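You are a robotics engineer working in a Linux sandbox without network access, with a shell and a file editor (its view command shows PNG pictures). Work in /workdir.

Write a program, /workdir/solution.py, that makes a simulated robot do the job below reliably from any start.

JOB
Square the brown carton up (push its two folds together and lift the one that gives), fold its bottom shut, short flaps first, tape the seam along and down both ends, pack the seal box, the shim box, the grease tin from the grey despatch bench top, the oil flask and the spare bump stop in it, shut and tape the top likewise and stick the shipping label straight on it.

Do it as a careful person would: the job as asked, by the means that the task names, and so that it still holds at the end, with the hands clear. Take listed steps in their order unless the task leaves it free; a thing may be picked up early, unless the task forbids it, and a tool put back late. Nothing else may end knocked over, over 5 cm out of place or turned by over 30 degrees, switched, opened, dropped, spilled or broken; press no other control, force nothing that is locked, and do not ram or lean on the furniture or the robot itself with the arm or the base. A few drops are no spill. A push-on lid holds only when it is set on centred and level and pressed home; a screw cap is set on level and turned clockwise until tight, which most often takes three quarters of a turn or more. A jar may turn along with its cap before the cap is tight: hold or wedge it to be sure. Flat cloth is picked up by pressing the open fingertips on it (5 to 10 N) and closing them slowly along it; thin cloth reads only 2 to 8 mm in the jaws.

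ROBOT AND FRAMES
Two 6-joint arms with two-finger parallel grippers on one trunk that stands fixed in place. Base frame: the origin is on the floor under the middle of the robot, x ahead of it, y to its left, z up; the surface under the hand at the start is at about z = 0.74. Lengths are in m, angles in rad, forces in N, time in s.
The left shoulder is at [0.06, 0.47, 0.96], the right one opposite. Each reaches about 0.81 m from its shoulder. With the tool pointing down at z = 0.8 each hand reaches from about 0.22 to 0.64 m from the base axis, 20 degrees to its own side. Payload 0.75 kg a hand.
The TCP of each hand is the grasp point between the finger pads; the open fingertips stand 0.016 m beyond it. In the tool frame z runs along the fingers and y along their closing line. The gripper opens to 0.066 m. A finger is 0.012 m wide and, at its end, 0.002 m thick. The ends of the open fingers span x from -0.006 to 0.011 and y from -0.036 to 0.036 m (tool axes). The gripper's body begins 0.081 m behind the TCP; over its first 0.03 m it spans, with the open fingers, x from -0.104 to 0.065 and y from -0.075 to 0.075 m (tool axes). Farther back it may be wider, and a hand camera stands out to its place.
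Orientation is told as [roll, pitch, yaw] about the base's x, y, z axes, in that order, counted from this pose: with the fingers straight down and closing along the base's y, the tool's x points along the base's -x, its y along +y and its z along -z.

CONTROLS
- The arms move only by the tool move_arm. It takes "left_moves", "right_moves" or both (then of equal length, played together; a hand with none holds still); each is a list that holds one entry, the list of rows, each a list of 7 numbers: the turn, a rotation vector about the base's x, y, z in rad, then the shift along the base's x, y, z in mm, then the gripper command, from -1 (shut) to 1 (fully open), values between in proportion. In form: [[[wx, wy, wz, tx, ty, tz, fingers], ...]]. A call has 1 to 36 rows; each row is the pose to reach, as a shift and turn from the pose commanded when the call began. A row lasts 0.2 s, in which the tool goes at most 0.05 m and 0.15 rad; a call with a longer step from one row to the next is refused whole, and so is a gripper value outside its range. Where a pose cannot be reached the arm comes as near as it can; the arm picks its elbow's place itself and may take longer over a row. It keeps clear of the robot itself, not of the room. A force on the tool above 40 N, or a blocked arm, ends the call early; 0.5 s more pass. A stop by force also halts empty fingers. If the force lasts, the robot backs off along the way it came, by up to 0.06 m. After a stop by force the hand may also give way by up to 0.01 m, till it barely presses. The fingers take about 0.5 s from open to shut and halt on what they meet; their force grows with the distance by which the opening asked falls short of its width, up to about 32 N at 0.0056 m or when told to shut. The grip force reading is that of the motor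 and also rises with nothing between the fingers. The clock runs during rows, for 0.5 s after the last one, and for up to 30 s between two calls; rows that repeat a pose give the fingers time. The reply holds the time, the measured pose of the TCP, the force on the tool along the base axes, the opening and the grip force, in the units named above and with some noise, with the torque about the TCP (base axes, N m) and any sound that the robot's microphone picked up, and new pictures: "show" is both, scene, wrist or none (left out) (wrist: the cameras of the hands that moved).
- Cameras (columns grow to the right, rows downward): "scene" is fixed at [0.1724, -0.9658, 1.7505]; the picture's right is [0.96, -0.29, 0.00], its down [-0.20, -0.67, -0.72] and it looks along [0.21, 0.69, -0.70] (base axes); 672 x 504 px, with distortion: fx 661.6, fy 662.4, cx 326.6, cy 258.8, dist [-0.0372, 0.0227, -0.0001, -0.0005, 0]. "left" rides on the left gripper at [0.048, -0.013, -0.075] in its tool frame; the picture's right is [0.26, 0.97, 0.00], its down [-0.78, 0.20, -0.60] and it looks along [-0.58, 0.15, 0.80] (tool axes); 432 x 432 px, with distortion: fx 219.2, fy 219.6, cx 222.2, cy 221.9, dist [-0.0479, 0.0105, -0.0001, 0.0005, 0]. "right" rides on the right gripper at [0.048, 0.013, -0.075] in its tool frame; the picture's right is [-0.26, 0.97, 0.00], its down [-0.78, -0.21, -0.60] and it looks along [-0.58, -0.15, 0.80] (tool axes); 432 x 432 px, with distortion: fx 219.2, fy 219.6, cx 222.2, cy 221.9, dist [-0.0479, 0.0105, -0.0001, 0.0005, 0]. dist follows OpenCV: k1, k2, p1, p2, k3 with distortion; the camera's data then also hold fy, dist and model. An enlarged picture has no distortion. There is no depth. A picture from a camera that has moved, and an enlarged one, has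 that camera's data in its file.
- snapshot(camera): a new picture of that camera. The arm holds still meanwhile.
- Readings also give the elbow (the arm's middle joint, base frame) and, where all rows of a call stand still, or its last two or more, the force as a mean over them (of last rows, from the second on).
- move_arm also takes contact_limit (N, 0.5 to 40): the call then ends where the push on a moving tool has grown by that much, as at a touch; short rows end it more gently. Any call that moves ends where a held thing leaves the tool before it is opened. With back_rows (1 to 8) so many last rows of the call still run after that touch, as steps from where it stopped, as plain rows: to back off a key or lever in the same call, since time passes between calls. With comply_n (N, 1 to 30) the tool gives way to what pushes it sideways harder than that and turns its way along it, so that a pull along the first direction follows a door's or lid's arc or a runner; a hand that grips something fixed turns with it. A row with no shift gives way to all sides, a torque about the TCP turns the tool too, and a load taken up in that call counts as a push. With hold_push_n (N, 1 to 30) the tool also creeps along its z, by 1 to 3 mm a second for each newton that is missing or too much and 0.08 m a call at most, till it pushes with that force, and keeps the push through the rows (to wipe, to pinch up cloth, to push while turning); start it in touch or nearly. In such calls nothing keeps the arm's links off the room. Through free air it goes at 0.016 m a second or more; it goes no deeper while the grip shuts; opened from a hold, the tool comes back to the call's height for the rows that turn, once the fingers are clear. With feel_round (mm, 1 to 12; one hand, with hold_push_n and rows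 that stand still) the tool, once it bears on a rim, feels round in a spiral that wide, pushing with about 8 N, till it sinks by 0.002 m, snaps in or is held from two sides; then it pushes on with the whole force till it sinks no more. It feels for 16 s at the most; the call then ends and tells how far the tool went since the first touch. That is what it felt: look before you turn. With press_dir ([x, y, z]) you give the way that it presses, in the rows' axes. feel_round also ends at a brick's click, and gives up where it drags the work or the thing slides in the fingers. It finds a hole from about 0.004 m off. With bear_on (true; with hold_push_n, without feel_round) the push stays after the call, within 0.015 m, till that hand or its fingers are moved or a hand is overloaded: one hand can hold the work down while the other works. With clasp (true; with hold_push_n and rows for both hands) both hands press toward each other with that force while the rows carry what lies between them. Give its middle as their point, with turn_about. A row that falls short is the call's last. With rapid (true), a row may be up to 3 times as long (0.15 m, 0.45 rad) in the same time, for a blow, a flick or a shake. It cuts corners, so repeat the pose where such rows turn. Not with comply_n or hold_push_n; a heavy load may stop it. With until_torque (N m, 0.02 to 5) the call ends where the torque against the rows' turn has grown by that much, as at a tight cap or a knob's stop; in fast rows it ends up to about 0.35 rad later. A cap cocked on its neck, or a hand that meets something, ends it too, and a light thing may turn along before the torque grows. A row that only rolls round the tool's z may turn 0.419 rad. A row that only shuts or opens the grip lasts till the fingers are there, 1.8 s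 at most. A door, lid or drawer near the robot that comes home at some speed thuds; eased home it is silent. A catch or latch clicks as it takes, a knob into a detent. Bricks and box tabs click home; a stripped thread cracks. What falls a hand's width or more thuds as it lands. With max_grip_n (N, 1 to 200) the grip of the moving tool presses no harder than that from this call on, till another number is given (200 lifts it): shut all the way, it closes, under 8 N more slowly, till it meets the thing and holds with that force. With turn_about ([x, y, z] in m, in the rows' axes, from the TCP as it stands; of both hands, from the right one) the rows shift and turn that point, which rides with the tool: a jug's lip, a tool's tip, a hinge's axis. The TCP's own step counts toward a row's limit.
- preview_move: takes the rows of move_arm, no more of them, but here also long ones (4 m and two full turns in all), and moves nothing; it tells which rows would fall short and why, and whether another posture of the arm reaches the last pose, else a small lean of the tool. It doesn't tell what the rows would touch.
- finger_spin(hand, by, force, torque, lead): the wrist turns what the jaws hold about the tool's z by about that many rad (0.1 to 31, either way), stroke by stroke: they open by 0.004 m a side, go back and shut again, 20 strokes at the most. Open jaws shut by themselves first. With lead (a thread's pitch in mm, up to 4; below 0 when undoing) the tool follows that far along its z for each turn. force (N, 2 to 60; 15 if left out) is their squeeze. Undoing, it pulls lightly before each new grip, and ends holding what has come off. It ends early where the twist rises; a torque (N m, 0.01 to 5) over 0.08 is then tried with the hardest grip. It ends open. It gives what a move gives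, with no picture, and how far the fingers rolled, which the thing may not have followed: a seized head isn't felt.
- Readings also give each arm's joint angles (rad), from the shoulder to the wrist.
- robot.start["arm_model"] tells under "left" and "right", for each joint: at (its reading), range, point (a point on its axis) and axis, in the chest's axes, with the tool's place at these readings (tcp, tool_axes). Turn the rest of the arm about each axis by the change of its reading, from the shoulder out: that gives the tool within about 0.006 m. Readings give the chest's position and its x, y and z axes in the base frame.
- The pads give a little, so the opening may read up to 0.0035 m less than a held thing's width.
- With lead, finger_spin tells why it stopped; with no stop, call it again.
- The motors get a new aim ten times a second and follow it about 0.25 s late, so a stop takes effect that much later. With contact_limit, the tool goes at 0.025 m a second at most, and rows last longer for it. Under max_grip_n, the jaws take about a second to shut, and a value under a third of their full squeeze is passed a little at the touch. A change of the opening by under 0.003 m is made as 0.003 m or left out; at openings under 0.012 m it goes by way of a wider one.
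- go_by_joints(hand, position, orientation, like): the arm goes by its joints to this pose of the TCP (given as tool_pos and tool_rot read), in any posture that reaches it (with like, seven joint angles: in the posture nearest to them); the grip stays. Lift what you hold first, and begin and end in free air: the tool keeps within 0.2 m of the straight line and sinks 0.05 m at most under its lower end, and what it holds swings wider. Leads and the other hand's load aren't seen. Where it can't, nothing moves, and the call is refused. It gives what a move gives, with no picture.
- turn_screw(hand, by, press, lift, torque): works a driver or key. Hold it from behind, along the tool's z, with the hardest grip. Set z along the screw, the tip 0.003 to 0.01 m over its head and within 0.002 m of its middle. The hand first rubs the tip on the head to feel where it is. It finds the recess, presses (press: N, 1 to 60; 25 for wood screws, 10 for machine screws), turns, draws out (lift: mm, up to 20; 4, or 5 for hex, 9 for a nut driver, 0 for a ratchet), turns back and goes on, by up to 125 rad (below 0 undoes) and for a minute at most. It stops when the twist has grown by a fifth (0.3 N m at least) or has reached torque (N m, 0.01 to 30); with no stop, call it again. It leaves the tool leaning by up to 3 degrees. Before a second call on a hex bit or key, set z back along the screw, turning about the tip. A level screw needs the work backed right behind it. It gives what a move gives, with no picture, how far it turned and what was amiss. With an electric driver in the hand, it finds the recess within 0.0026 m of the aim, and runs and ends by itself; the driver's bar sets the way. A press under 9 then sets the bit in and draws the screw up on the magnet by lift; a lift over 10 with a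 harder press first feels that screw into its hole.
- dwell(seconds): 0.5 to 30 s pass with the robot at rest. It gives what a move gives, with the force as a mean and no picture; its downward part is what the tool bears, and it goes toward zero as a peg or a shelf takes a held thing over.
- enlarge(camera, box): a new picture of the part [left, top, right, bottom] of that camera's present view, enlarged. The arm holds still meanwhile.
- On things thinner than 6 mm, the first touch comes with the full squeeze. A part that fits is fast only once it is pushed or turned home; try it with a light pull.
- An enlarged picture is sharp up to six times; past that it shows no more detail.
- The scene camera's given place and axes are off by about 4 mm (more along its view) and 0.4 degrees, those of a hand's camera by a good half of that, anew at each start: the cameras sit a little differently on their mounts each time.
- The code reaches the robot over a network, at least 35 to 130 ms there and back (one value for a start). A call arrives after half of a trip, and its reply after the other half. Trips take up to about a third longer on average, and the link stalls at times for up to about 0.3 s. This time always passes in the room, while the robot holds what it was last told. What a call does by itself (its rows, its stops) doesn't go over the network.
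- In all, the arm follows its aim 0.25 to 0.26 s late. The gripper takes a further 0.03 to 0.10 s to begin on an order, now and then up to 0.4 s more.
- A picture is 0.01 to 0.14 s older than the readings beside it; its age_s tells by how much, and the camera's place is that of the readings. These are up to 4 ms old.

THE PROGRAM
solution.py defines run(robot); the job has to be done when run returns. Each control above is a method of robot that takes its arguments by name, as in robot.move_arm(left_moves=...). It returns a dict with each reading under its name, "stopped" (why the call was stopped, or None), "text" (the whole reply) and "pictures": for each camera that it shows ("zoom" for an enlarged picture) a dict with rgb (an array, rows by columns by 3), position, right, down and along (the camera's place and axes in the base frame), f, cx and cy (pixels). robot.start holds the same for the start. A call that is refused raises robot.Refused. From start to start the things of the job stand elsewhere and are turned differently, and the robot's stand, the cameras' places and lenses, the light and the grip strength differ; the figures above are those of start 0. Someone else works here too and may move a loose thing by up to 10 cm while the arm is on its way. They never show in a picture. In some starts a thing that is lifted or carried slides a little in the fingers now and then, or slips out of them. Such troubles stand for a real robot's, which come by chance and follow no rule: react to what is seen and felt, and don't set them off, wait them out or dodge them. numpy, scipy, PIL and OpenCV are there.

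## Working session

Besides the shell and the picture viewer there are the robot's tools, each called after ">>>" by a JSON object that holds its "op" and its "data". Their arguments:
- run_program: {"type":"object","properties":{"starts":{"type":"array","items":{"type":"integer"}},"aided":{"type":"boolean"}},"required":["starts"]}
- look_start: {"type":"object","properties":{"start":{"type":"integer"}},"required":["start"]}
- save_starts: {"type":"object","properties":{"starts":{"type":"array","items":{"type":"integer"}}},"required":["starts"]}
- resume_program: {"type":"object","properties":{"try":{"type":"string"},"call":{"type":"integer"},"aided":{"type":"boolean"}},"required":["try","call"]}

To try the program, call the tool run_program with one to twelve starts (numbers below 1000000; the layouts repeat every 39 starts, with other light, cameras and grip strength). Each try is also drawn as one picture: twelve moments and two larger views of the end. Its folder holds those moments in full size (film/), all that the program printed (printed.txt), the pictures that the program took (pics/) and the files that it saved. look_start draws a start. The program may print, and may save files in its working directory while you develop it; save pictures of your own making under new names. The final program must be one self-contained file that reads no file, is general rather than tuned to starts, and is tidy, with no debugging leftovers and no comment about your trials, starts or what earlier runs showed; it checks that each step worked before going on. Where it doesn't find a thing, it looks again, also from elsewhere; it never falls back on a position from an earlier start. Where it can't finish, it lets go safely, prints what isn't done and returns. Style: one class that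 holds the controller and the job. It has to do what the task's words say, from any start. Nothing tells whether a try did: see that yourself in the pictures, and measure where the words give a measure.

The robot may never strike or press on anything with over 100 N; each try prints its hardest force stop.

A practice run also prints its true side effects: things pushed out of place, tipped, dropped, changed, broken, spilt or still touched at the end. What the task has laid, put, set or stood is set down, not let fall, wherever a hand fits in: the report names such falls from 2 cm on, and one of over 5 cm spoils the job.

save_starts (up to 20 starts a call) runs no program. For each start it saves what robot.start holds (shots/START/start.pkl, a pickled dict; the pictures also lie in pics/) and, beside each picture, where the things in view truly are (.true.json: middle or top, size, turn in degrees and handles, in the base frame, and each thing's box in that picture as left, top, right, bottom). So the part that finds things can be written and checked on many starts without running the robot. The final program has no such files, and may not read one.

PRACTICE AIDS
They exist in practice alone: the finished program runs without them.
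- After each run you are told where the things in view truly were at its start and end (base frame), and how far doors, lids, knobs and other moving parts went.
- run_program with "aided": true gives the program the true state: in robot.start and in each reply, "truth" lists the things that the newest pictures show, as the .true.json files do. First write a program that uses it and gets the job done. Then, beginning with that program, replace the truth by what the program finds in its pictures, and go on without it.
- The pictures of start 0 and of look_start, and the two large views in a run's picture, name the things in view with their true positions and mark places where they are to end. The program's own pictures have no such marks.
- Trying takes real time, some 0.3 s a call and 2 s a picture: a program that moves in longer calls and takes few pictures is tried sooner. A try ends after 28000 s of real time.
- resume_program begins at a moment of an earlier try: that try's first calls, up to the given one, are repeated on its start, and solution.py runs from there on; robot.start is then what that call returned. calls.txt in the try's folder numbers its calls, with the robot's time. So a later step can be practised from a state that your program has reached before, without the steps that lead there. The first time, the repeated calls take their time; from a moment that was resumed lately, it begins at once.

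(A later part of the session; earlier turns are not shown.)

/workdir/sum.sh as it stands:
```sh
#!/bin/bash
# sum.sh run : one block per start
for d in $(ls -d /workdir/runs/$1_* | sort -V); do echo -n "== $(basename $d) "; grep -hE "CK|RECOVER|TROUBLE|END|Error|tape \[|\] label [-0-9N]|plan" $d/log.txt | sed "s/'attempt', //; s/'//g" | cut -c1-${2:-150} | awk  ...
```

>>> {"op": "run_program", "data": {"starts": [10,12,25,21,28,30], "aided": true}}

```text
start 10: the program ran to its end; ended at 1478 s after 824 calls; force stops 0; side effects: none; picture: runs/123_start10/film.png
truly, at the start (base frame, m): brown carton middle [0.333, -0.234, 0.742], turned -80.0 degrees; seal box middle [0.242, 0.132, 0.756], turned -160.0 degrees; brown carton inside top [0.289, -0.241, 0.828], turned -80.0 degrees; shim box middle [0.345, -0.036, 0.751], turned -68.0 degrees; grease tin middle [0.538, -0.109, 0.753], turned 70.0 degrees; oil flask middle [0.335, 0.212, 0.755], turned 178.0 degrees; spare bump stop middle [0.382, 0.117, 0.76], turned 4.0 degrees; shipping label middle [0.474, 0.017, 0.815], turned -75.0 degrees; label feeder middle [0.499, 0.024, 0.777], turned -75.0 degrees; brown carton left wall middle [0.327, -0.199, 0.749], turned to 2.0 degrees (shut 90.0, open 0.0); brown carton back wall middle [0.362, -0.401, 0.752], turned to 178.0 degrees (shut 90.0, open 0.0); brown carton front bottom flap middle [0.24, -0.25, 0.742], turned to 0.0 degrees (shut 90.0, open 0.0); brown carton front top flap middle [0.425, -0.218, 0.742], turned to 0.0 degrees (shut 90.0, open 0.0); brown carton left bottom flap middle [0.238, -0.214, 0.749], turned to 0.0 degrees (shut 90.0, open 0.0); brown carton left top flap middle [0.415, -0.184, 0.749], turned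 to 0.0 degrees (shut 90.0, open 0.0); brown carton back bottom flap middle [0.269, -0.417, 0.752], turned to 0.0 degrees (shut 90.0, open 0.0)
truly, at the end (base frame, m): brown carton middle [0.396, -0.103, 0.792], turned -36.0 degrees; shipping label middle [0.364, -0.142, 0.845], turned -126.0 degrees; red tape gun middle [0.386, -0.604, 0.769], turned 20.0 degrees; brown carton back top flap middle [0.323, -0.211, 0.843], turned to 90.2 degrees (shut 90.0, open 0.0); brown carton back wall middle [0.297, -0.246, 0.792], turned to 92.0 degrees (shut 90.0, open 0.0); brown carton right wall middle [0.444, -0.247, 0.792], turned to 88.0 degrees (shut 90.0, open 0.0); brown carton left top flap middle [0.284, -0.127, 0.839], turned to 90.6 degrees (shut 90.0, open 0.0); brown carton front top flap middle [0.37, -0.138, 0.843], turned to 90.3 degrees (shut 90.0, open 0.0); label feeder middle [0.499, 0.024, 0.777], turned -75.0 degrees; brown carton left wall middle [0.248, -0.102, 0.792], turned to 88.0 degrees (shut 90.0, open 0.0)
truly, parts that move: brown carton left wall turns from 90 (shut) to 0 (open) degrees: 2 at the start, 2 to 135 on the way, 88 at the end; brown carton back wall turns from 90 (shut) to 0 (open) degrees: 178 at the start, 45 to 178 on the way, 92 at the end; brown carton front bottom flap turns from 90 (shut) to 0 (open) degrees: 0 at the start, 0 to 90.3 on the way, 90.1 at the end; brown carton front top flap turns from 90 (shut) to 0 (open) degrees: 0 at the start, -25.1 to 90.3 on the way, 90.3 at the end; brown carton left bottom flap turns from 90 (shut) to 0 (open) degrees: 0 at the start, 0 to 146.4 on the way, 89.7 at the end; brown carton left top flap turns from 90 (shut) to 0 (open) degrees: 0 at the start, 0 to 149.3 on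 the way, 90.6 at the end; brown carton back bottom flap turns from 90 (shut) to 0 (open) degrees: 0 at the start, 0 to 90.3 on the way, 90.1 at the end; brown carton right wall turns from 90 (shut) to 0 (open) degrees: 2 at the start, 2 to 135 on the way, 88 at the end

start 12: the program ran to its end; ended at 1178 s after 640 calls; force stops 0; side effects: none; picture: runs/123_start12/film.png
truly, at the start (base frame, m): brown carton middle [0.393, -0.043, 0.742], turned -109.0 degrees; seal box middle [0.37, 0.384, 0.756], turned 96.0 degrees; brown carton inside top [0.351, -0.029, 0.828], turned -109.0 degrees; shim box middle [0.231, 0.133, 0.751], turned 71.0 degrees; grease tin middle [0.39, 0.162, 0.753], turned 116.0 degrees; oil flask middle [0.443, 0.287, 0.755], turned -93.0 degrees; spare bump stop middle [0.238, 0.268, 0.76], turned -1.0 degrees; shipping label middle [0.554, 0.245, 0.815], turned -72.0 degrees; brown carton left wall middle [0.405, -0.01, 0.749], turned to 2.0 degrees (shut 90.0, open 0.0); brown carton front bottom flap middle [0.305, -0.013, 0.742], turned to 0.0 degrees (shut 90.0, open 0.0); brown carton left bottom flap middle [0.32, 0.019, 0.749], turned to 0.0 degrees (shut 90.0, open 0.0); brown carton back wall middle [0.338, -0.204, 0.752], turned to 178.0 degrees (shut 90.0, open 0.0); brown carton back bottom flap middle [0.249, -0.173, 0.752], turned to 0.0 degrees (shut 90.0, open 0.0); brown carton left top flap middle [0.49, -0.039, 0.749], turned to 0.0 degrees (shut 90.0, open 0.0); brown carton front top flap middle [0.482, -0.074, 0.742], turned to 0.0 degrees (shut 90.0, open 0.0); label feeder middle [0.579, 0.253, 0.777], turned -72.0 degrees
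truly, at the end (base frame, m): brown carton middle [0.406, -0.028, 0.792], turned -37.0 degrees; shipping label middle [0.377, -0.059, 0.845], turned -127.0 degrees; brown carton left top flap middle [0.294, -0.051, 0.839], turned to 90.0 degrees (shut 90.0, open 0.0); red tape gun middle [0.468, -0.493, 0.769], turned 10.0 degrees; brown carton left wall middle [0.259, -0.026, 0.792], turned to 88.0 degrees (shut 90.0, open 0.0); brown carton front top flap middle [0.38, -0.062, 0.843], turned to 90.2 degrees (shut 90.0, open 0.0); brown carton back wall middle [0.307, -0.17, 0.792], turned to 92.0 degrees (shut 90.0, open 0.0); brown carton back top flap middle [0.333, -0.135, 0.843], turned to 90.2 degrees (shut 90.0, open 0.0); label feeder middle [0.579, 0.253, 0.777], turned -72.0 degrees
truly, parts that move: brown carton left wall turns from 90 (shut) to 0 (open) degrees: 2 at the start, 2 to 135 on the way, 88 at the end; brown carton front bottom flap turns from 90 (shut) to 0 (open) degrees: 0 at the start, 0 to 90.3 on the way, 90 at the end; brown carton left bottom flap turns from 90 (shut) to 0 (open) degrees: 0 at the start, 0 to 146 on the way, 89.7 at the end; brown carton back wall turns from 90 (shut) to 0 (open) degrees: 178 at the start, 45 to 178 on the way, 92 at the end; brown carton back bottom flap turns from 90 (shut) to 0 (open) degrees: 0 at the start, 0 to 90.4 on the way, 90.1 at the end; brown carton left top flap turns from 90 (shut) to 0 (open) degrees: 0 at the start, 0 to 145.8 on the way, 90 at the end; brown carton front top flap turns from 90 (shut) to 0 (open) degrees: 0 at the start, -22.5 to 90.3 on the way, 90.2 at the end; brown carton back top flap turns from 90 (shut) to 0 (open) degrees: 0 at the start, -18.2 to 90.3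 on the way, 90.2 at the end

start 25: the program ran to its end; ended at 1435 s after 806 calls; force stops 0; side effects: none; picture: runs/123_start25/film.png
truly, at the start (base frame, m): seal box middle [0.442, 0.228, 0.756], turned -107.0 degrees; brown carton inside top [0.479, -0.172, 0.828], turned -84.0 degrees; shim box middle [0.398, 0.067, 0.751], turned -97.0 degrees; grease tin middle [0.484, 0.124, 0.753], turned -28.0 degrees; oil flask middle [0.558, 0.219, 0.755], turned 172.0 degrees; spare bump stop middle [0.541, 0.007, 0.76], turned 117.0 degrees; shipping label middle [0.674, 0.161, 0.815], turned -79.0 degrees; brown carton front bottom flap middle [0.43, -0.177, 0.742], turned to 0.0 degrees (shut 90.0, open 0.0); brown carton left bottom flap middle [0.431, -0.142, 0.749], turned to 0.0 degrees (shut 90.0, open 0.0); brown carton back bottom flap middle [0.447, -0.346, 0.752], turned to 0.0 degrees (shut 90.0, open 0.0); brown carton left wall middle [0.52, -0.133, 0.749], turned to 2.0 degrees (shut 90.0, open 0.0); brown carton right bottom flap middle [0.455, -0.381, 0.745], turned to -0.0 degrees (shut 90.0, open 0.0); brown carton back wall middle [0.541, -0.337, 0.752], turned to 178.0 degrees (shut 90.0, open 0.0); brown carton right wall middle [0.544, -0.372, 0.745], turned to 2.0 degrees (shut 90.0, open 0.0); brown carton left top flap middle [0.61, -0.124, 0.749], turned to 0.0 degrees (shut 90.0, open 0.0); brown carton front top flap middle [0.617, -0.158, 0.742], turned to 0.0 degrees (shut 90.0, open 0.0)
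truly, at the end (base frame, m): brown carton middle [0.443, 0.032, 0.792], turned -33.0 degrees; shipping label middle [0.415, -0.008, 0.845], turned -123.0 degrees; brown carton left top flap middle [0.333, 0.001, 0.837], turned to 92.7 degrees (shut 90.0, open 0.0); brown carton left wall middle [0.296, 0.023, 0.792], turned to 88.1 degrees (shut 90.0, open 0.0); brown carton front top flap middle [0.42, -0.005, 0.843], turned to 90.3 degrees (shut 90.0, open 0.0); brown carton back top flap middle [0.377, -0.081, 0.843], turned to 90.2 degrees (shut 90.0, open 0.0); brown carton front bottom flap middle [0.42, -0.005, 0.742], turned to 90.0 degrees (shut 90.0, open 0.0); brown carton right top flap middle [0.464, -0.086, 0.839], turned to 90.0 degrees (shut 90.0, open 0.0)
truly, parts that move: brown carton front bottom flap turns from 90 (shut) to 0 (open) degrees: 0 at the start, -0.2 to 90.3 on the way, 90 at the end; brown carton left bottom flap turns from 90 (shut) to 0 (open) degrees: 0 at the start, 0 to 145.6 on the way, 89.7 at the end; brown carton back bottom flap turns from 90 (shut) to 0 (open) degrees: 0 at the start, 0 to 90.4 on the way, 90 at the end; brown carton left wall turns from 90 (shut) to 0 (open) degrees: 2 at the start, 2 to 93.6 on the way, 88.1 at the end; brown carton right bottom flap turns from 90 (shut) to 0 (open) degrees: -0 at the start, -0 to 155.5 on the way, 89.7 at the end; brown carton back wall turns from 90 (shut) to 0 (open) degrees: 178 at the start, 45 to 178 on the way, 91.9 at the end; brown carton right wall turns from 90 (shut) to 0 (open) degrees: 2 at the start, 2 to 135 on the way, 88.1 at the end; brown carton left top flap turns from 90 (shut) to 0 (open) degrees: 0 at the start, -0.1 to 152.5 on the way, 92.7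 at the end

start 21: the program ran to its end; ended at 710 s after 405 calls; force stops 0; side effects: none; picture: runs/123_start21/film.png
truly, at the start (base frame, m): brown carton middle [0.37, -0.065, 0.742], turned -90.0 degrees; seal box middle [0.255, 0.235, 0.756], turned -87.0 degrees; brown carton inside top [0.325, -0.065, 0.828], turned -90.0 degrees; shim box middle [0.565, 0.08, 0.751], turned 93.0 degrees; grease tin middle [0.33, 0.135, 0.753], turned -80.0 degrees; oil flask middle [0.34, 0.243, 0.755], turned -93.0 degrees; spare bump stop middle [0.433, 0.264, 0.76], turned -16.0 degrees; shipping label middle [0.525, 0.195, 0.815], turned -90.0 degrees; brown carton left wall middle [0.37, -0.03, 0.749], turned to 2.0 degrees (shut 90.0, open 0.0); brown carton left bottom flap middle [0.28, -0.03, 0.749], turned to 0.0 degrees (shut 90.0, open 0.0); brown carton front bottom flap middle [0.276, -0.065, 0.742], turned to 0.0 degrees (shut 90.0, open 0.0); brown carton left top flap middle [0.46, -0.03, 0.749], turned to 0.0 degrees (shut 90.0, open 0.0); brown carton front top flap middle [0.464, -0.065, 0.742], turned to 0.0 degrees (shut 90.0, open 0.0); brown carton back wall middle [0.37, -0.235, 0.752], turned to 178.0 degrees (shut 90.0, open 0.0); brown carton back bottom flap middle [0.276, -0.235, 0.752], turned to 0.0 degrees (shut 90.0, open 0.0); brown carton back top flap middle [0.464, -0.235, 0.752], turned to 0.0 degrees (shut 90.0, open 0.0)
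truly, at the end (base frame, m): brown carton middle [0.43, -0.039, 0.792], turned -87.0 degrees; seal box middle [0.304, -0.046, 0.762], turned -86.0 degrees; brown carton inside top [0.344, -0.043, 0.748], turned -87.0 degrees; shim box middle [0.565, 0.08, 0.751], turned 93.0 degrees; grease tin middle [0.301, 0.346, 0.753], turned -33.0 degrees; oil flask middle [0.401, 0.385, 0.755], turned 27.0 degrees; spare bump stop middle [0.433, 0.264, 0.76], turned -16.0 degrees; shipping label middle [0.525, 0.195, 0.815], turned -90.0 degrees; label feeder middle [0.551, 0.195, 0.777], turned -90.0 degrees; brown carton right top flap middle [0.35, -0.168, 0.882], turned to -0.0 degrees (shut 90.0, open 0.0); brown carton front top flap middle [0.431, -0.038, 0.886], turned to -1.4 degrees (shut 90.0, open 0.0); brown carton back top flap middle [0.258, -0.054, 0.886], turned to 1.2 degrees (shut 90.0, open 0.0); brown carton left top flap middle [0.337, 0.075, 0.882], turned to 0.0 degrees (shut 90.0, open 0.0); brown carton left wall middle [0.337, 0.075, 0.792], turned to 87.8 degrees (shut 90.0, open 0.0); brown carton right wall middle [0.35, -0.168, 0.792], turned to 87.8 degrees (shut 90.0, open 0.0); brown carton back wall middle [0.257, -0.054, 0.792], turned to 92.2 degrees (shut 90.0, open 0.0)
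truly, parts that move: brown carton left wall turns from 90 (shut) to 0 (open) degrees: 2 at the start, 2 to 135 on the way, 87.8 at the end; brown carton left bottom flap turns from 90 (shut) to 0 (open) degrees: 0 at the start, 0 to 145.9 on the way, 90 at the end; brown carton front bottom flap turns from 90 (shut) to 0 (open) degrees: 0 at the start, 0 to 90.3 on the way, 90.2 at the end; brown carton left top flap turns from 90 (shut) to 0 (open) degrees: 0 at the start, 0 to 0 on the way, 0 at the end; brown carton front top flap turns from 90 (shut) to 0 (open) degrees: 0 at the start, -1.4 to 1.1 on the way, -1.4 at the end; brown carton back wall turns from 90 (shut) to 0 (open) degrees: 178 at the start, 45 to 178 on the way, 92.2 at the end; brown carton back bottom flap turns from 90 (shut) to 0 (open) degrees: 0 at the start, 0 to 90.4 on the way, 90.3 at the end; brown carton back top flap turns from 90 (shut) to 0 (open) degrees: 0 at the start, -0.1 to 1.2 on the way, 1.2 at the end

start 28: the program ran to its end; ended at 1241 s after 683 calls; force stops 0; side effects: none; picture: runs/123_start28/film.png
truly, at the start (base frame, m): brown carton middle [0.42, -0.115, 0.742], turned -90.0 degrees; seal box middle [0.315, 0.231, 0.756], turned 96.0 degrees; brown carton inside top [0.375, -0.115, 0.828], turned -90.0 degrees; shim box middle [0.261, 0.089, 0.751], turned -90.0 degrees; grease tin middle [0.464, 0.195, 0.753], turned 105.0 degrees; oil flask middle [0.403, 0.097, 0.755], turned 95.0 degrees; spare bump stop middle [0.511, 0.037, 0.76], turned 29.0 degrees; shipping label middle [0.575, 0.145, 0.815], turned -90.0 degrees; brown carton left bottom flap middle [0.33, -0.08, 0.749], turned to 0.0 degrees (shut 90.0, open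 0.0); brown carton front bottom flap middle [0.326, -0.115, 0.742], turned to 0.0 degrees (shut 90.0, open 0.0); brown carton left wall middle [0.42, -0.08, 0.749], turned to 2.0 degrees (shut 90.0, open 0.0); brown carton back bottom flap middle [0.326, -0.285, 0.752], turned to 0.0 degrees (shut 90.0, open 0.0); brown carton back wall middle [0.42, -0.285, 0.752], turned to 178.0 degrees (shut 90.0, open 0.0); brown carton right bottom flap middle [0.33, -0.32, 0.745], turned to -0.0 degrees (shut 90.0, open 0.0); brown carton left top flap middle [0.51, -0.08, 0.749], turned to 0.0 degrees (shut 90.0, open 0.0); brown carton front top flap middle [0.514, -0.115, 0.742], turned to 0.0 degrees (shut 90.0, open 0.0)
truly, at the end (base frame, m): brown carton middle [0.405, -0.029, 0.792], turned -27.0 degrees; shipping label middle [0.385, -0.07, 0.845], turned -117.0 degrees; red tape gun middle [0.473, -0.552, 0.769], turned 9.0 degrees; brown carton left top flap middle [0.298, -0.07, 0.839], turned to 90.0 degrees (shut 90.0, open 0.0); brown carton left wall middle [0.259, -0.051, 0.792], turned to 88.0 degrees (shut 90.0, open 0.0); brown carton front top flap middle [0.385, -0.067, 0.843], turned to 90.3 degrees (shut 90.0, open 0.0); brown carton back wall middle [0.33, -0.186, 0.792], turned to 92.0 degrees (shut 90.0, open 0.0); brown carton back top flap middle [0.35, -0.147, 0.843], turned to 90.2 degrees (shut 90.0, open 0.0)
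truly, parts that move: brown carton left bottom flap turns from 90 (shut) to 0 (open) degrees: 0 at the start, 0 to 146.3 on the way, 89.7 at the end; brown carton front bottom flap turns from 90 (shut) to 0 (open) degrees: 0 at the start, 0 to 90.3 on the way, 90.1 at the end; brown carton left wall turns from 90 (shut) to 0 (open) degrees: 2 at the start, 2 to 135 on the way, 88 at the end; brown carton back bottom flap turns from 90 (shut) to 0 (open) degrees: 0 at the start, 0 to 90.3 on the way, 90.1 at the end; brown carton back wall turns from 90 (shut) to 0 (open) degrees: 178 at the start, 45 to 178 on the way, 92 at the end; brown carton right bottom flap turns from 90 (shut) to 0 (open) degrees: -0 at the start, -0 to 155.1 on the way, 89.7 at the end; brown carton left top flap turns from 90 (shut) to 0 (open) degrees: 0 at the start, 0 to 145.7 on the way, 90 at the end; brown carton front top flap turns from 90 (shut) to 0 (open) degrees: 0 at the start, -22.9 to 90.3 on the way, 90.3 at the end

start 30: the program ran to its end; ended at 1267 s after 744 calls; force stops 0; side effects: none; picture: runs/123_start30/film.png
truly, at the start (base frame, m): seal box middle [0.352, 0.125, 0.756], turned -97.0 degrees; brown carton inside top [0.389, -0.13, 0.828], turned -102.0 degrees; shim box middle [0.261, 0.073, 0.751], turned -100.0 degrees; grease tin middle [0.316, 0.271, 0.753], turned -26.0 degrees; oil flask middle [0.487, 0.193, 0.755], turned -99.0 degrees; spare bump stop middle [0.459, 0.042, 0.76], turned -67.0 degrees; shipping label middle [0.575, 0.145, 0.815], turned -90.0 degrees; brown carton back bottom flap middle [0.304, -0.286, 0.752], turned to 0.0 degrees (shut 90.0, open 0.0); brown carton back wall middle [0.396,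 -0.306, 0.752], turned to 178.0 degrees (shut 90.0, open 0.0); brown carton front bottom flap middle [0.341, -0.12, 0.742], turned to 0.0 degrees (shut 90.0, open 0.0); brown carton left bottom flap middle [0.352, -0.086, 0.749], turned to 0.0 degrees (shut 90.0, open 0.0); brown carton left wall middle [0.44, -0.106, 0.749], turned to 2.0 degrees (shut 90.0, open 0.0); brown carton right bottom flap middle [0.3, -0.321, 0.745], turned to -0.0 degrees (shut 90.0, open 0.0); brown carton right wall middle [0.388, -0.34, 0.745], turned to 2.0 degrees (shut 90.0, open 0.0); brown carton back top flap middle [0.487, -0.326, 0.752], turned to 0.0 degrees (shut 90.0, open 0.0); brown carton front top flap middle [0.524, -0.16, 0.742], turned to 0.0 degrees (shut 90.0, open 0.0)
truly, at the end (base frame, m): brown carton middle [0.399, -0.027, 0.792], turned -34.0 degrees; shipping label middle [0.37, -0.063, 0.845], turned -124.0 degrees; red tape gun middle [0.452, -0.555, 0.769], turned 8.0 degrees; brown carton left top flap middle [0.288, -0.055, 0.839], turned to 90.0 degrees (shut 90.0, open 0.0); brown carton left wall middle [0.252, -0.031, 0.792], turned to 88.0 degrees (shut 90.0, open 0.0); brown carton front top flap middle [0.375, -0.062, 0.843], turned to 90.3 degrees (shut 90.0, open 0.0); brown carton back wall middle [0.306, -0.173, 0.792], turned to 92.0 degrees (shut 90.0, open 0.0); brown carton back top flap middle [0.33, -0.138, 0.843], turned to 90.2 degrees (shut 90.0, open 0.0); brown carton right top flap middle [0.417, -0.145, 0.839], turned to 90.0 degrees (shut 90.0, open 0.0)
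truly, parts that move: brown carton back bottom flap turns from 90 (shut) to 0 (open) degrees: 0 at the start, 0 to 90.4 on the way, 90.1 at the end; brown carton back wall turns from 90 (shut) to 0 (open) degrees: 178 at the start, 45 to 178 on the way, 92 at the end; brown carton front bottom flap turns from 90 (shut) to 0 (open) degrees: 0 at the start, 0 to 90.3 on the way, 90.1 at the end; brown carton left bottom flap turns from 90 (shut) to 0 (open) degrees: 0 at the start, 0 to 146 on the way, 89.7 at the end; brown carton left wall turns from 90 (shut) to 0 (open) degrees: 2 at the start, 2 to 135 on the way, 88 at the end; brown carton right bottom flap turns from 90 (shut) to 0 (open) degrees: -0 at the start, -0 to 155.8 on the way, 89.7 at the end; brown carton right wall turns from 90 (shut) to 0 (open) degrees: 2 at the start, 2 to 135 on the way, 88 at the end; brown carton back top flap turns from 90 (shut) to 0 (open) degrees: 0 at the start, -20.5 to 90.3 on the way, 90.2 at the end
```

```bash
cd /workdir; ./sum.sh 123 190 | grep -v "label None"
```

```text
== 123_start10 [64 105] plan (0.32,-0.06,-90) (0.35,-0.12,-38) (0.31,-0.07,-83) slide 0.08 t14 edges 0.18 0.30 fit [30, 9, 4]
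survey:65 clear:196 square:286 stand:303 short1:318 
[406 749] tape [1. 1. 1.]
bottom:407 turn:438 seal:474 shim:511 grease:548 oil:584 spare:621 short2:648 
[734 1325] tape [1. 1. 1.]
top:735 
[822 1474] label 0.0 ([0.364, -0.142, 0.845], -126.0, 0)
label:823 
[824 1478] END
== 123_start12 [62 115] plan (0.36,0.10,-90) (0.37,-0.10,-38) (0.35,-0.05,-83) slide 0.04 t2 edges 0.20 0.50 fit [0, 0, 0]
survey:63 clear:106 square:153 stand:170 short1:185 
[272 536] tape [1. 1. 1.]
bottom:273 turn:304 seal:332 shim:369 grease:397 oil:426 spare:455 short2:482 
[569 1060] tape [1. 1. 1.]
top:570 
[638 1174] label 0.0 ([0.377, -0.059, 0.845], -127.0, 0)
label:639 
[640 1178] END
== 123_start21 [63 102] plan (0.34,0.08,-90) (0.37,-0.10,-38) (0.35,-0.05,-83) slide 0.08 t7 edges 0.19 0.45 fit [2, 0, 0]
survey:64 
[116 185] RECOVER there is no way to move the shim box aside [park, draw_out]
[127 200] RECOVER there is no way to move the shim box aside [park, draw_out]
[138 216] RECOVER there is no way to move the shim box aside [park, draw_out]
[149 231] RECOVER there is no way to move the shim box aside [park, draw_out]
clear:150 square:205 stand:222 short1:237 
[324 582] tape [1. 1. 1.]
bottom:325 turn:356 seal:385 
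[391 692] RECOVER there is no way to move the shim box aside [pack, park, draw_out]
[405 710] RECOVER there is no way to move the shim box aside [pack, park, draw_out]
== 123_start25 [62 102] plan (0.44,0.04,-90) (0.43,-0.06,-38) (0.44,0.01,-69) slide 0 t7 edges 0.33 0.35 fit [0, 23, 0]
survey:63 clear:149 square:211 stand:229 short1:244 
[309 549] RECOVER row 5 (right hand): the held thing left the tool [seal, take_gun, move, play]
[355 630] RECOVER the right arm cannot reach [ 0.57 -0.16  1.14] [run_tape, tape_far_end, roll, move, solve]
[440 803] tape [1. 1. 1.]
bottom:441 turn:472 seal:501 shim:529 grease:557 oil:586 spare:616 short2:643 
[730 1302] tape [1. 1. 1.]
top:731 
[804 1431] label 6.3611093629270335e-15 ([0.415, -0.008, 0.845], -123.0, 0)
label:805 
[806 1435] END
== 123_start28 [62 106] plan (0.36,0.04,-90) (0.37,-0.10,-30) (0.36,-0.03,-83) slide 0.08 t1 edges 0.23 0.40 fit [0, 0, 0]
survey:63 clear:150 square:197 stand:214 short1:229 
[320 603] tape [1. 1. 1.]
bottom:321 turn:353 seal:381 shim:410 grease:439 oil:467 spare:496 short2:523 
[609 1120] tape [1. 1. 1.]
top:610 
[681 1237] label 0.0 ([0.385, -0.07, 0.845], -117.0, 0)
label:682 
[683 1241] END
== 123_start30 [63 96] plan (0.36,0.04,-90) (0.36,-0.10,-38) (0.37,-0.03,-83) slide 0.08 t1 edges 0.24 0.40 fit [0, 0, 0]
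survey:64 clear:161 square:208 stand:225 short1:240 
[352 620] tape [1. 1. 1.]
bottom:353 turn:397 seal:426 shim:456 grease:484 oil:515 spare:544 short2:571 
[672 1155] tape [1. 1. 1.]
top:673 
[742 1264] label 6.3611093629270335e-15 ([0.37, -0.063, 0.845], -124.0, 0)
label:743 
[744 1268] END
```

```bash
cd /workdir; ls; wc -l src/*; cat src/e_bench.py
```

```text
__pycache__
build.sh
cfg.sh
dev
final.py
fl.sh
log.sh
mk.sh
pics
res.sh
rolls.sh
runs
shots
solution.py
src
src_before_tidy
start0
sum.sh
tmp
tools_montage.py
   401 src/a_geom.py
   255 src/a_poses.py
   255 src/b_vision.py
   202 src/c_motion.py
   210 src/d_look.py
   264 src/e_bench.py
   306 src/f_carton.py
   155 src/g_tape.py
   182 src/h_job.py
     4 src/z_run.py
  2234 total

    # ------------------------------------------------------------ the bench and the places for the work

    def survey(self):
        """Finds the carton, the bench's edges, the leaflet's board and everything else."""
        views = self.overview()
        self.calibrate(views)
        maps, grid = self.above(views, ["card", "grey", "light"], TABLE, (0.12, -0.6), (0.85, 0.6), 0.004)
        top, step = np.maximum(maps["card"], maps["grey"]), [1, 1, 1, -1, -1, -1]
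        self.near_edge = grid[np.convolve(top[:70, 25:200].mean(axis=1), step, "valid").argmax() + 3, 0, 0]
        self.left_edge = grid[0, np.convolve(top[50:120, 190:].mean(axis=0), step, "valid").argmin() + 193, 1]
        far = np.s_[90:, :225]
        _, foot = match({name: maps[name][far] for name in maps}, grid[far], BOARD, np.arange(-15, 16, 2) * DEG)
        self.blocks["board"] = board(foot, 0.215)
        for name in THINGS:
            if self.find_near(name, views, pose([0.45, -0.6 if name == "tape gun" else 0.1, TABLE]), 0.38) is None:
                self.spot(name, views)
        del self.blocks["unseen"]

    def misfit(self, needs, names):
        """How much room the work lacks: at the arms' limits, and between these blocks and the arms or the carton."""
        middles, radii, margin = needs
        lacks = [0.02 - margin / 7]
        for name in names:
            gaps = block_gap(self.blocks[name], middles) - radii
            lacks += [0.02 - gaps[radii > 0].min(), 0.7 * (0.022 - gaps[radii == 0].min())]
        return np.linalg.norm(np.maximum(lacks, 0))

    def best_place(self, places, work):
        """The first of the places where the work has room and is within reach, else the one that lacks least."""
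        best = np.inf, None
        for place in places:
            misfit = self.misfit(work(place), FIXTURES)
            if misfit < best[0] - 0.001:
                best = misfit, place
            if misfit < 0.001:
                break
        return best[1]

    def suits(self, work, place, planned, slack):
        """Whether a place near the planned one is about as good for the work."""
        names = set(self.blocks) - {"bench", "carton"}
        near = np.abs(difference(place, planned) * [1, 1, 0, 0, 0, 0.2]).max() < 0.025 + 2 * slack
        return near and self.misfit(work(place), names) < self.misfit(work(planned), names) + slack

    def places_near(self, x, y, degrees, height, turns):
        """Frames on the bench about a wanted one, nearest first."""
        steps = product((0, 0.02, 0.04, -0.02, -0.04), np.arange(-0.18, 0.07, 0.02), turns)
        steps = sorted(steps, key=lambda step: np.linalg.norm(np.array(step) * [1.3, 1, 0.003]))
        return [standing(x + dx, y + dy, (degrees + turn) * DEG, height)
                for dx, dy, turn in steps if x + dx > self.near_edge + 0.085]

    def plan(self):
        """Chooses the places for squaring, taping and packing, and notes what part of the bench they take."""
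        edge = self.near_edge
        folds = self.places_near(max(0.36, edge + 0.11), 0.04, -90, 0, (0, 8, -8, 16, -16))
        self.fold_place, self.slide = self.best_place(product(folds, (0, 0.04, 0.08)), lambda choice: squaring(*choice))
        places = self.places_near(max(0.35, edge + 0.12), -0.1, -38, ON_END, (0, 8, -8, 16, -16, 24))
        self.work_place = self.best_place(places, taping)
        places = self.places_near(max(0.35, edge + 0.13), -0.05, -75, ON_END, (0, 6, -8, -16))
        self.pack_place = self.best_place(places, packing)
        points = [carton_points(lying(fold, 0.03), 0.03) for fold in self.drag_way(self.fold_place)]
        points += [carton_points(frame) for frame in standing_up(lying(self.fold_place, np.pi / 2), self.pack_place)]
        points += [carton_points(blend(self.pack_place, self.work_place, share)) for share in (0.3, 0.6)]
        middles, radii, _ = joined(squaring(self.fold_place, 0), taping(self.work_place), packing(self.pack_place),
                                   sweep([("left", on_blank("left", [self.fold_place], 0.045)[0])], points))
        low = middles[:, 2] - radii < TABLE + 0.05
        self.taken = middles[low, :2], np.maximum(radii[low], 0.005)

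    def spare_room(self, name, place):
        """How far an item at this place is from the part of the bench that the work takes."""
        middles, radii = self.taken
        frame, half = thing_block(name, place)
        return (block_gap((frame, half), np.c_[middles, np.full(len(radii), frame[2, 3])]) - radii).min()

    # ------------------------------------------------------------ items

    def gap(self, hand, frames, blocks):
        """The least gap between these blocks and an arm at any of these poses."""
        middles, radii, _ = sweep([(hand, frame) for frame in frames], [])
        return min((block_gap(block, middles) - radii).min() for block in blocks)

    def merit(self, hand, frame, blocks):
        """How well a hand can get to a pose among blocks: its least gap or joint margin, in m, up to 12 mm."""
        joints, margin = self.posture(hand, frame)
        if margin < 0.05:
            return -1
        way_in = [frame @ pose(-back * Z) for back in (0, 0.02, 0.04, 0.065)] + [hovering(hand, frame)]
        over = min(self.posture(hand, way, joints)[1] for way in (way_in[2], leaned(hand, shifted(frame, 0.06 * Z))))
        return min(self.gap(hand, way_in, blocks), (margin - 0.05) / 24, over / 5, 0.012) if over > 0 else -1

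    def around(self, name, **instead):
        """The blocks round a thing; the hands' fingertips may come down to the bench and to flat card."""
        blocks = {**self.blocks, **instead}
        flat = ["bench", "carton"] if min(blocks["carton"][1]) < 0.01 else ["bench"]
        return [(shifted(frame, -0.01 * Z) if other in flat else frame, half)
                for other, (frame, half) in blocks.items() if other != name]

    def grasps(self, name, hand, place, leans, blocks, least=-0.002):
        """Usable tool poses round an item at this place, the most fitting first. Round items sit deep in the jaws."""
        length, width, height, _ = THINGS[name]
        depth = 0.009 if length == width else 0.003
        middle = np.array([-0.008 * (name == "oil flask"), 0, height / 2 + depth / 3])
        home = bearing(place[:3, 3] - shoulder(hand)) - bearing(place[:, 0])
        turns = home + np.arange(0, 360, 20) * DEG if length == width else np.array([0, np.pi])
        found = []
        for lean, tilt, turn in product(leans, (0, 12, -12) if length != width else [0], turns):
            grasp = pose(middle, rot(Z * turn) @ hand_axes(lean, tilt)) @ pose(depth * Z - FINGERTIP)
            merit = self.merit(hand, place @ grasp, blocks)
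            merit -= 0.008 * sum(np.linalg.norm(difference(place @ grasp, miss) * [8, 8, 8, 1, 1, 1]) < 0.3
                                 for miss in self.misses)
            if merit > least:
                found.append((merit - 2e-4 * (abs(lean - leans[0]) + abs(tilt)) - 1e-3 * abs(wrap(turn - home)), grasp))
        return [grasp for _, grasp in sorted(found, key=lambda entry: -entry[0])]

    def packing_grasps(self, name, place, least=-0.002):
        """Grasps by which an item can be set level into the carton when that stands ready for packing."""
        blocks = self.around(name, carton=carton_block(self.pack_place, np.pi / 2, np.r_[OPEN, SHUT]))
        return self.grasps(name, "left", place, SLOTS[name][1] + np.array([0, 10, -10, 20, -20]), blocks, least)

    def unmoved(self, name, hand, slack):
        """Whether the hand's camera shows a thing about where it was; if not, it is looked for."""
        place = self.places[name]
        if self.find_near(name, [self.picture(hand)], place, 0.02, 10, 0.38) is None:
            self.spot(name)
            return False
        return np.abs(difference(place, self.places[name]) * [1, 1, 0, 0, 0, 0.07]).max() < slack

    def pick(self, name, hand, choose, force):
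        """Grips a thing by the grasp that choose gives for its place, with looks on the way down; gives that grasp."""
        for slack in (0.009, 0.009, 0.012, 0.016, 0.022):
            grasp = choose(self.places[name])
            self.travel(grip={hand: 1}, **{hand: hovering(hand, self.places[name] @ grasp)})
            if self.unmoved(name, hand, slack):
                self.move(free=[hand], **{hand: self.places[name] @ grasp @ pose(-0.04 * Z)})
                self.settle(hand)
                if self.unmoved(name, hand, slack):
                    break
        else:
            raise Trouble(f"the {name} is not where it was seen")
        self.move(speed=0.05, **{hand: [self.places[name] @ grasp @ pose(-back * Z) for back in (0.035, 0)]})
        if self.offset(hand)[2] > 0.008:
            self.misses.append(self.goal[hand])
            raise Trouble(f"the fingers did not get down round the {name}")
        self.move(grip={hand: -1}, rest=7, options={"max_grip_n": force})
        self.held[hand] = name, inverse(self.tool(hand)) @ self.places[name]
        del self.blocks[name]
        return grasp

    def holds(self, hand):
        """Whether the jaws stand at the width of what they should hold."""
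        name = self.held[hand][0]
        return -0.011 < self.opening(hand) - {"tape gun": 0.026, "label": 0}.get(name, 2 * THINGS[name][1]) < 0.005

    def take_item(self, name, hand, choose):
        """Picks an item up, after a look at how it sits between the fingers."""
        self.pick(name, hand, choose, 10)
        meant = self.held[hand][1]
        place = self.find_near(name, [self.picture(hand)], self.places[name], 0.02, 20, 0.42)
        self.blocks.pop(name, None)
        if place is not None:
            self.held[hand] = name, inverse(self.tool(hand)) @ place
        if not self.holds(hand) or np.linalg.norm((self.held[hand][1] - meant)[:3, 3]) > 0.015:
            self.release(hand)
            raise Trouble(f"the {name} was not gripped properly")
        self.move(speed=0.1, free=[hand], **{hand: self.raised(hand, 0.07)})

    def release(self, hand, gap=0.008):
        """Opens the jaws a little, and notes where the thing now stands."""
        name, frame = self.held.pop(hand)
        place = self.tool(hand) @ frame
        self.places[name] = standing(*place[:2, 3], bearing(place[:, 0]), 0)
        self.blocks[name] = thing_block(name, self.places[name])
        self.move(grip={hand: min(1.0, (self.opening(hand) + gap + 0.002) / 0.033 - 1)}, rest=3)

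    def set_down(self, hand, place):
        """Sets what the hand holds down on the bench."""
        name, frame = self.held[hand]
        target = shifted(place @ inverse(frame), 0.001 * Z)
        self.travel(**{hand: leaned(hand, shifted(target, 0.07 * Z))})
        self.move(free=[hand], **{hand: shifted(target, 0.02 * Z)})
        self.move(speed=0.02, **{hand: target})
        if not self.holds(hand):
            raise Trouble(f"the {name} slipped out")
        self.release(hand, 0.016)
        self.move(free=[hand], speed=0.1, **{hand: self.back_and_up(hand, 0.04, 0.05)})

    def ready(self, name, place, least=-0.002):
        return self.spare_room(name, place) > 0.015 and len(self.packing_grasps(name, place, least)) > 0

    def parking(self, name, hand, grasp, final=True):
        """A free place for an item in this grasp: out of the work's way if final, else just nearer to the left arm."""
        size, blocks = THINGS[name][0], self.around(name)
        low, high = (max(self.near_edge, 0.2) + size + 0.01, -0.2), (0.66, self.left_edge - size - 0.005)
        spots = level_grid(low, high, 0.02, TABLE).reshape(-1, 3)
        others = [block for other, block in self.blocks.items() if other not in (name, "bench")]
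        free = np.min([block_gap(block, spots + 0.01 * Z) for block in others], axis=0) - size
        away = (np.linalg.norm(spots[:, None, :2] - self.taken[0], axis=2) - self.taken[1]).min(axis=1) - size
        far = np.linalg.norm((spots - shoulder("left"))[:, :2], axis=1)
        now = np.linalg.norm((self.places[name][:3, 3] - shoulder("left"))[:2])
        usable = (free > 0.012) & (away > 0.005 if final else far < now - 0.06)
        worth = np.minimum(free, 0.035) + final * np.minimum(away, 0.04) - (0.1 if final else 1) * np.abs(far - 0.35)
        for k in sorted(np.nonzero(usable)[0], key=lambda k: -worth[k])[:60]:
            home = bearing(spots[k] - shoulder(hand)) - bearing(-grasp[:, 0])
            for turn in (0, 0.7, -0.7, 1.5, -1.5, 2.3, -2.3):
                place = standing(*spots[k, :2], home + turn, 0)
                if self.merit(hand, place @ grasp, blocks) > 0.006 and (not final or self.ready(name, place, 0.005)):
                    return place
        return None

    def park(self, name):
        """Moves an item out of the work's way, or at least towards the left arm."""
        self.spot(name)
        if self.ready(name, self.places[name]):
            return
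        leans = {"left": [SLOTS[name][1], 10, 25, 40, 50, -20], "right": [45, 30, 15, 0]}
        for final, hand in product((True, False), SIDE):
            for grasp in self.grasps(name, hand, self.places[name], leans[hand], self.around(name))[:4]:
                place = self.parking(name, hand, grasp, final)
                if place is not None:
                    self.withdraw(OTHER[hand])
                    self.take_item(name, hand, lambda seen: self.checked(name, hand, seen, grasp))
                    return self.set_down(hand, place)
        self.draw_out(name)

    def draw_out(self, name):
        """Draws an item that is hemmed in or too far off a little way over the bench, by a fingertip on its top."""
        place, balls = self.places[name], np.array(thing_balls(name))
        others = [block for other, block in self.blocks.items() if other not in (name, "bench")]

        def worth(step):
            middles = apply(place, balls[:, :3]) + np.array([0.2, 0.5, 1])[:, None, None] * step
            gaps = np.min([block_gap(block, middles) - balls[:, 3] for block in others], axis=(0, 2))
            inside = min(middles[-1, :, 0].min() - self.near_edge, self.left_edge - middles[-1, :, 1].max()) - 0.035
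            far = np.linalg.norm(middles[-1].mean(axis=0) - shoulder("left"))
            return np.minimum(gaps, 0.03).sum() + 10 * min(inside, 0) - 0.2 * far

        step = max((0.05 * heading(angle) for angle in np.arange(0, 360, 15) * DEG), key=worth)
        top = apply(place, (THINGS[name][2] + 0.001) * Z)
        for hand, dip, aside in product(SIDE, (80, 65, 50), (0, 0.6, -0.6)):
            touch = tip_pose(top, slope(heading(bearing(top - shoulder(hand)) + aside), dip * DEG), -Z)
            if min(self.merit(hand, frame, self.around(name)) for frame in (touch, shifted(touch, step))) > 0:
                self.withdraw(OTHER[hand])
                self.press_along(grip=-1, **{hand: [touch, shifted(touch, step)]})
                self.places[name] = shifted(place, step)
                self.spot(name)
                return
        raise Trouble(f"there is no way to move the {name} aside")

    def checked(self, name, hand, place, grasp):
        if self.merit(hand, place @ grasp, self.around(name)) < -0.006:
            raise Trouble(f"the {name} cannot be gripped as planned")
        return grasp

    def clear_bench(self):
        """Moves aside the items that are in the work's way or that could not be packed from where they are."""
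        for _ in range(4):
            names = [name for name in SLOTS if not self.ready(name, self.places[name])]
            for name in sorted(names, key=lambda name: -self.places[name][1, 3]):
                with suppress(Trouble):
                    self.attempt(self.park, name, tries=1)
        for name in SLOTS:
            if self.spare_room(name, self.places[name]) < 0:
                raise Trouble(f"the {name} is still in the way")
```

```bash
cd /workdir; cat tmp/t63.py; cat cfg.sh build.sh sum.sh
```

```text
from ck import *
import t6
class Off(t6.Off):
    def draw_out(s,n): s.moves+='D'; raise Trouble('draw')
    def recover(s): s.upset=False
    def note_trouble(s,e): s.moves+='!'
t6.Off=Off
S=surveys(); print(list(S)); ims=[]
for k in (list(map(int,sys.argv[1:])) or S):
    s=S[k]; print(k,end=' '); s.p=lambda *a:0; s.plan(); ims.append(t6.off(s,k))
sheet(ims[:12],3)
#!/bin/bash
echo "$1" > /workdir/dev/cfg.json; /workdir/mk.sh j
#!/bin/bash
cd /workdir
{ cat <<'H'
"""Squares up a flat carton, tapes its bottom, packs five things in it, tapes its top and labels it."""

H
cat src/a_geom.py src/a_poses.py src/b_vision.py src/c_motion.py src/d_look.py src/e_bench.py src/f_carton.py src/g_tape.py src/h_job.py src/z_run.py; } > final.py
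python3 -m py_compile final.py && wc -l final.py
#!/bin/bash
# sum.sh run : one block per start
for d in $(ls -d /workdir/runs/$1_* | sort -V); do echo -n "== $(basename $d) "; grep -hE "CK|RECOVER|TROUBLE|END|Error|tape \[|\] label [-0-9N]|plan" $d/log.txt | sed "s/'attempt', //; s/'//g" | cut -c1-${2:-150} | awk '/CK/{printf "%s:%s ",$4,$5; c=1; next}{if(c)print ""; c=0; print}'; echo; done | grep -v '^$'
```

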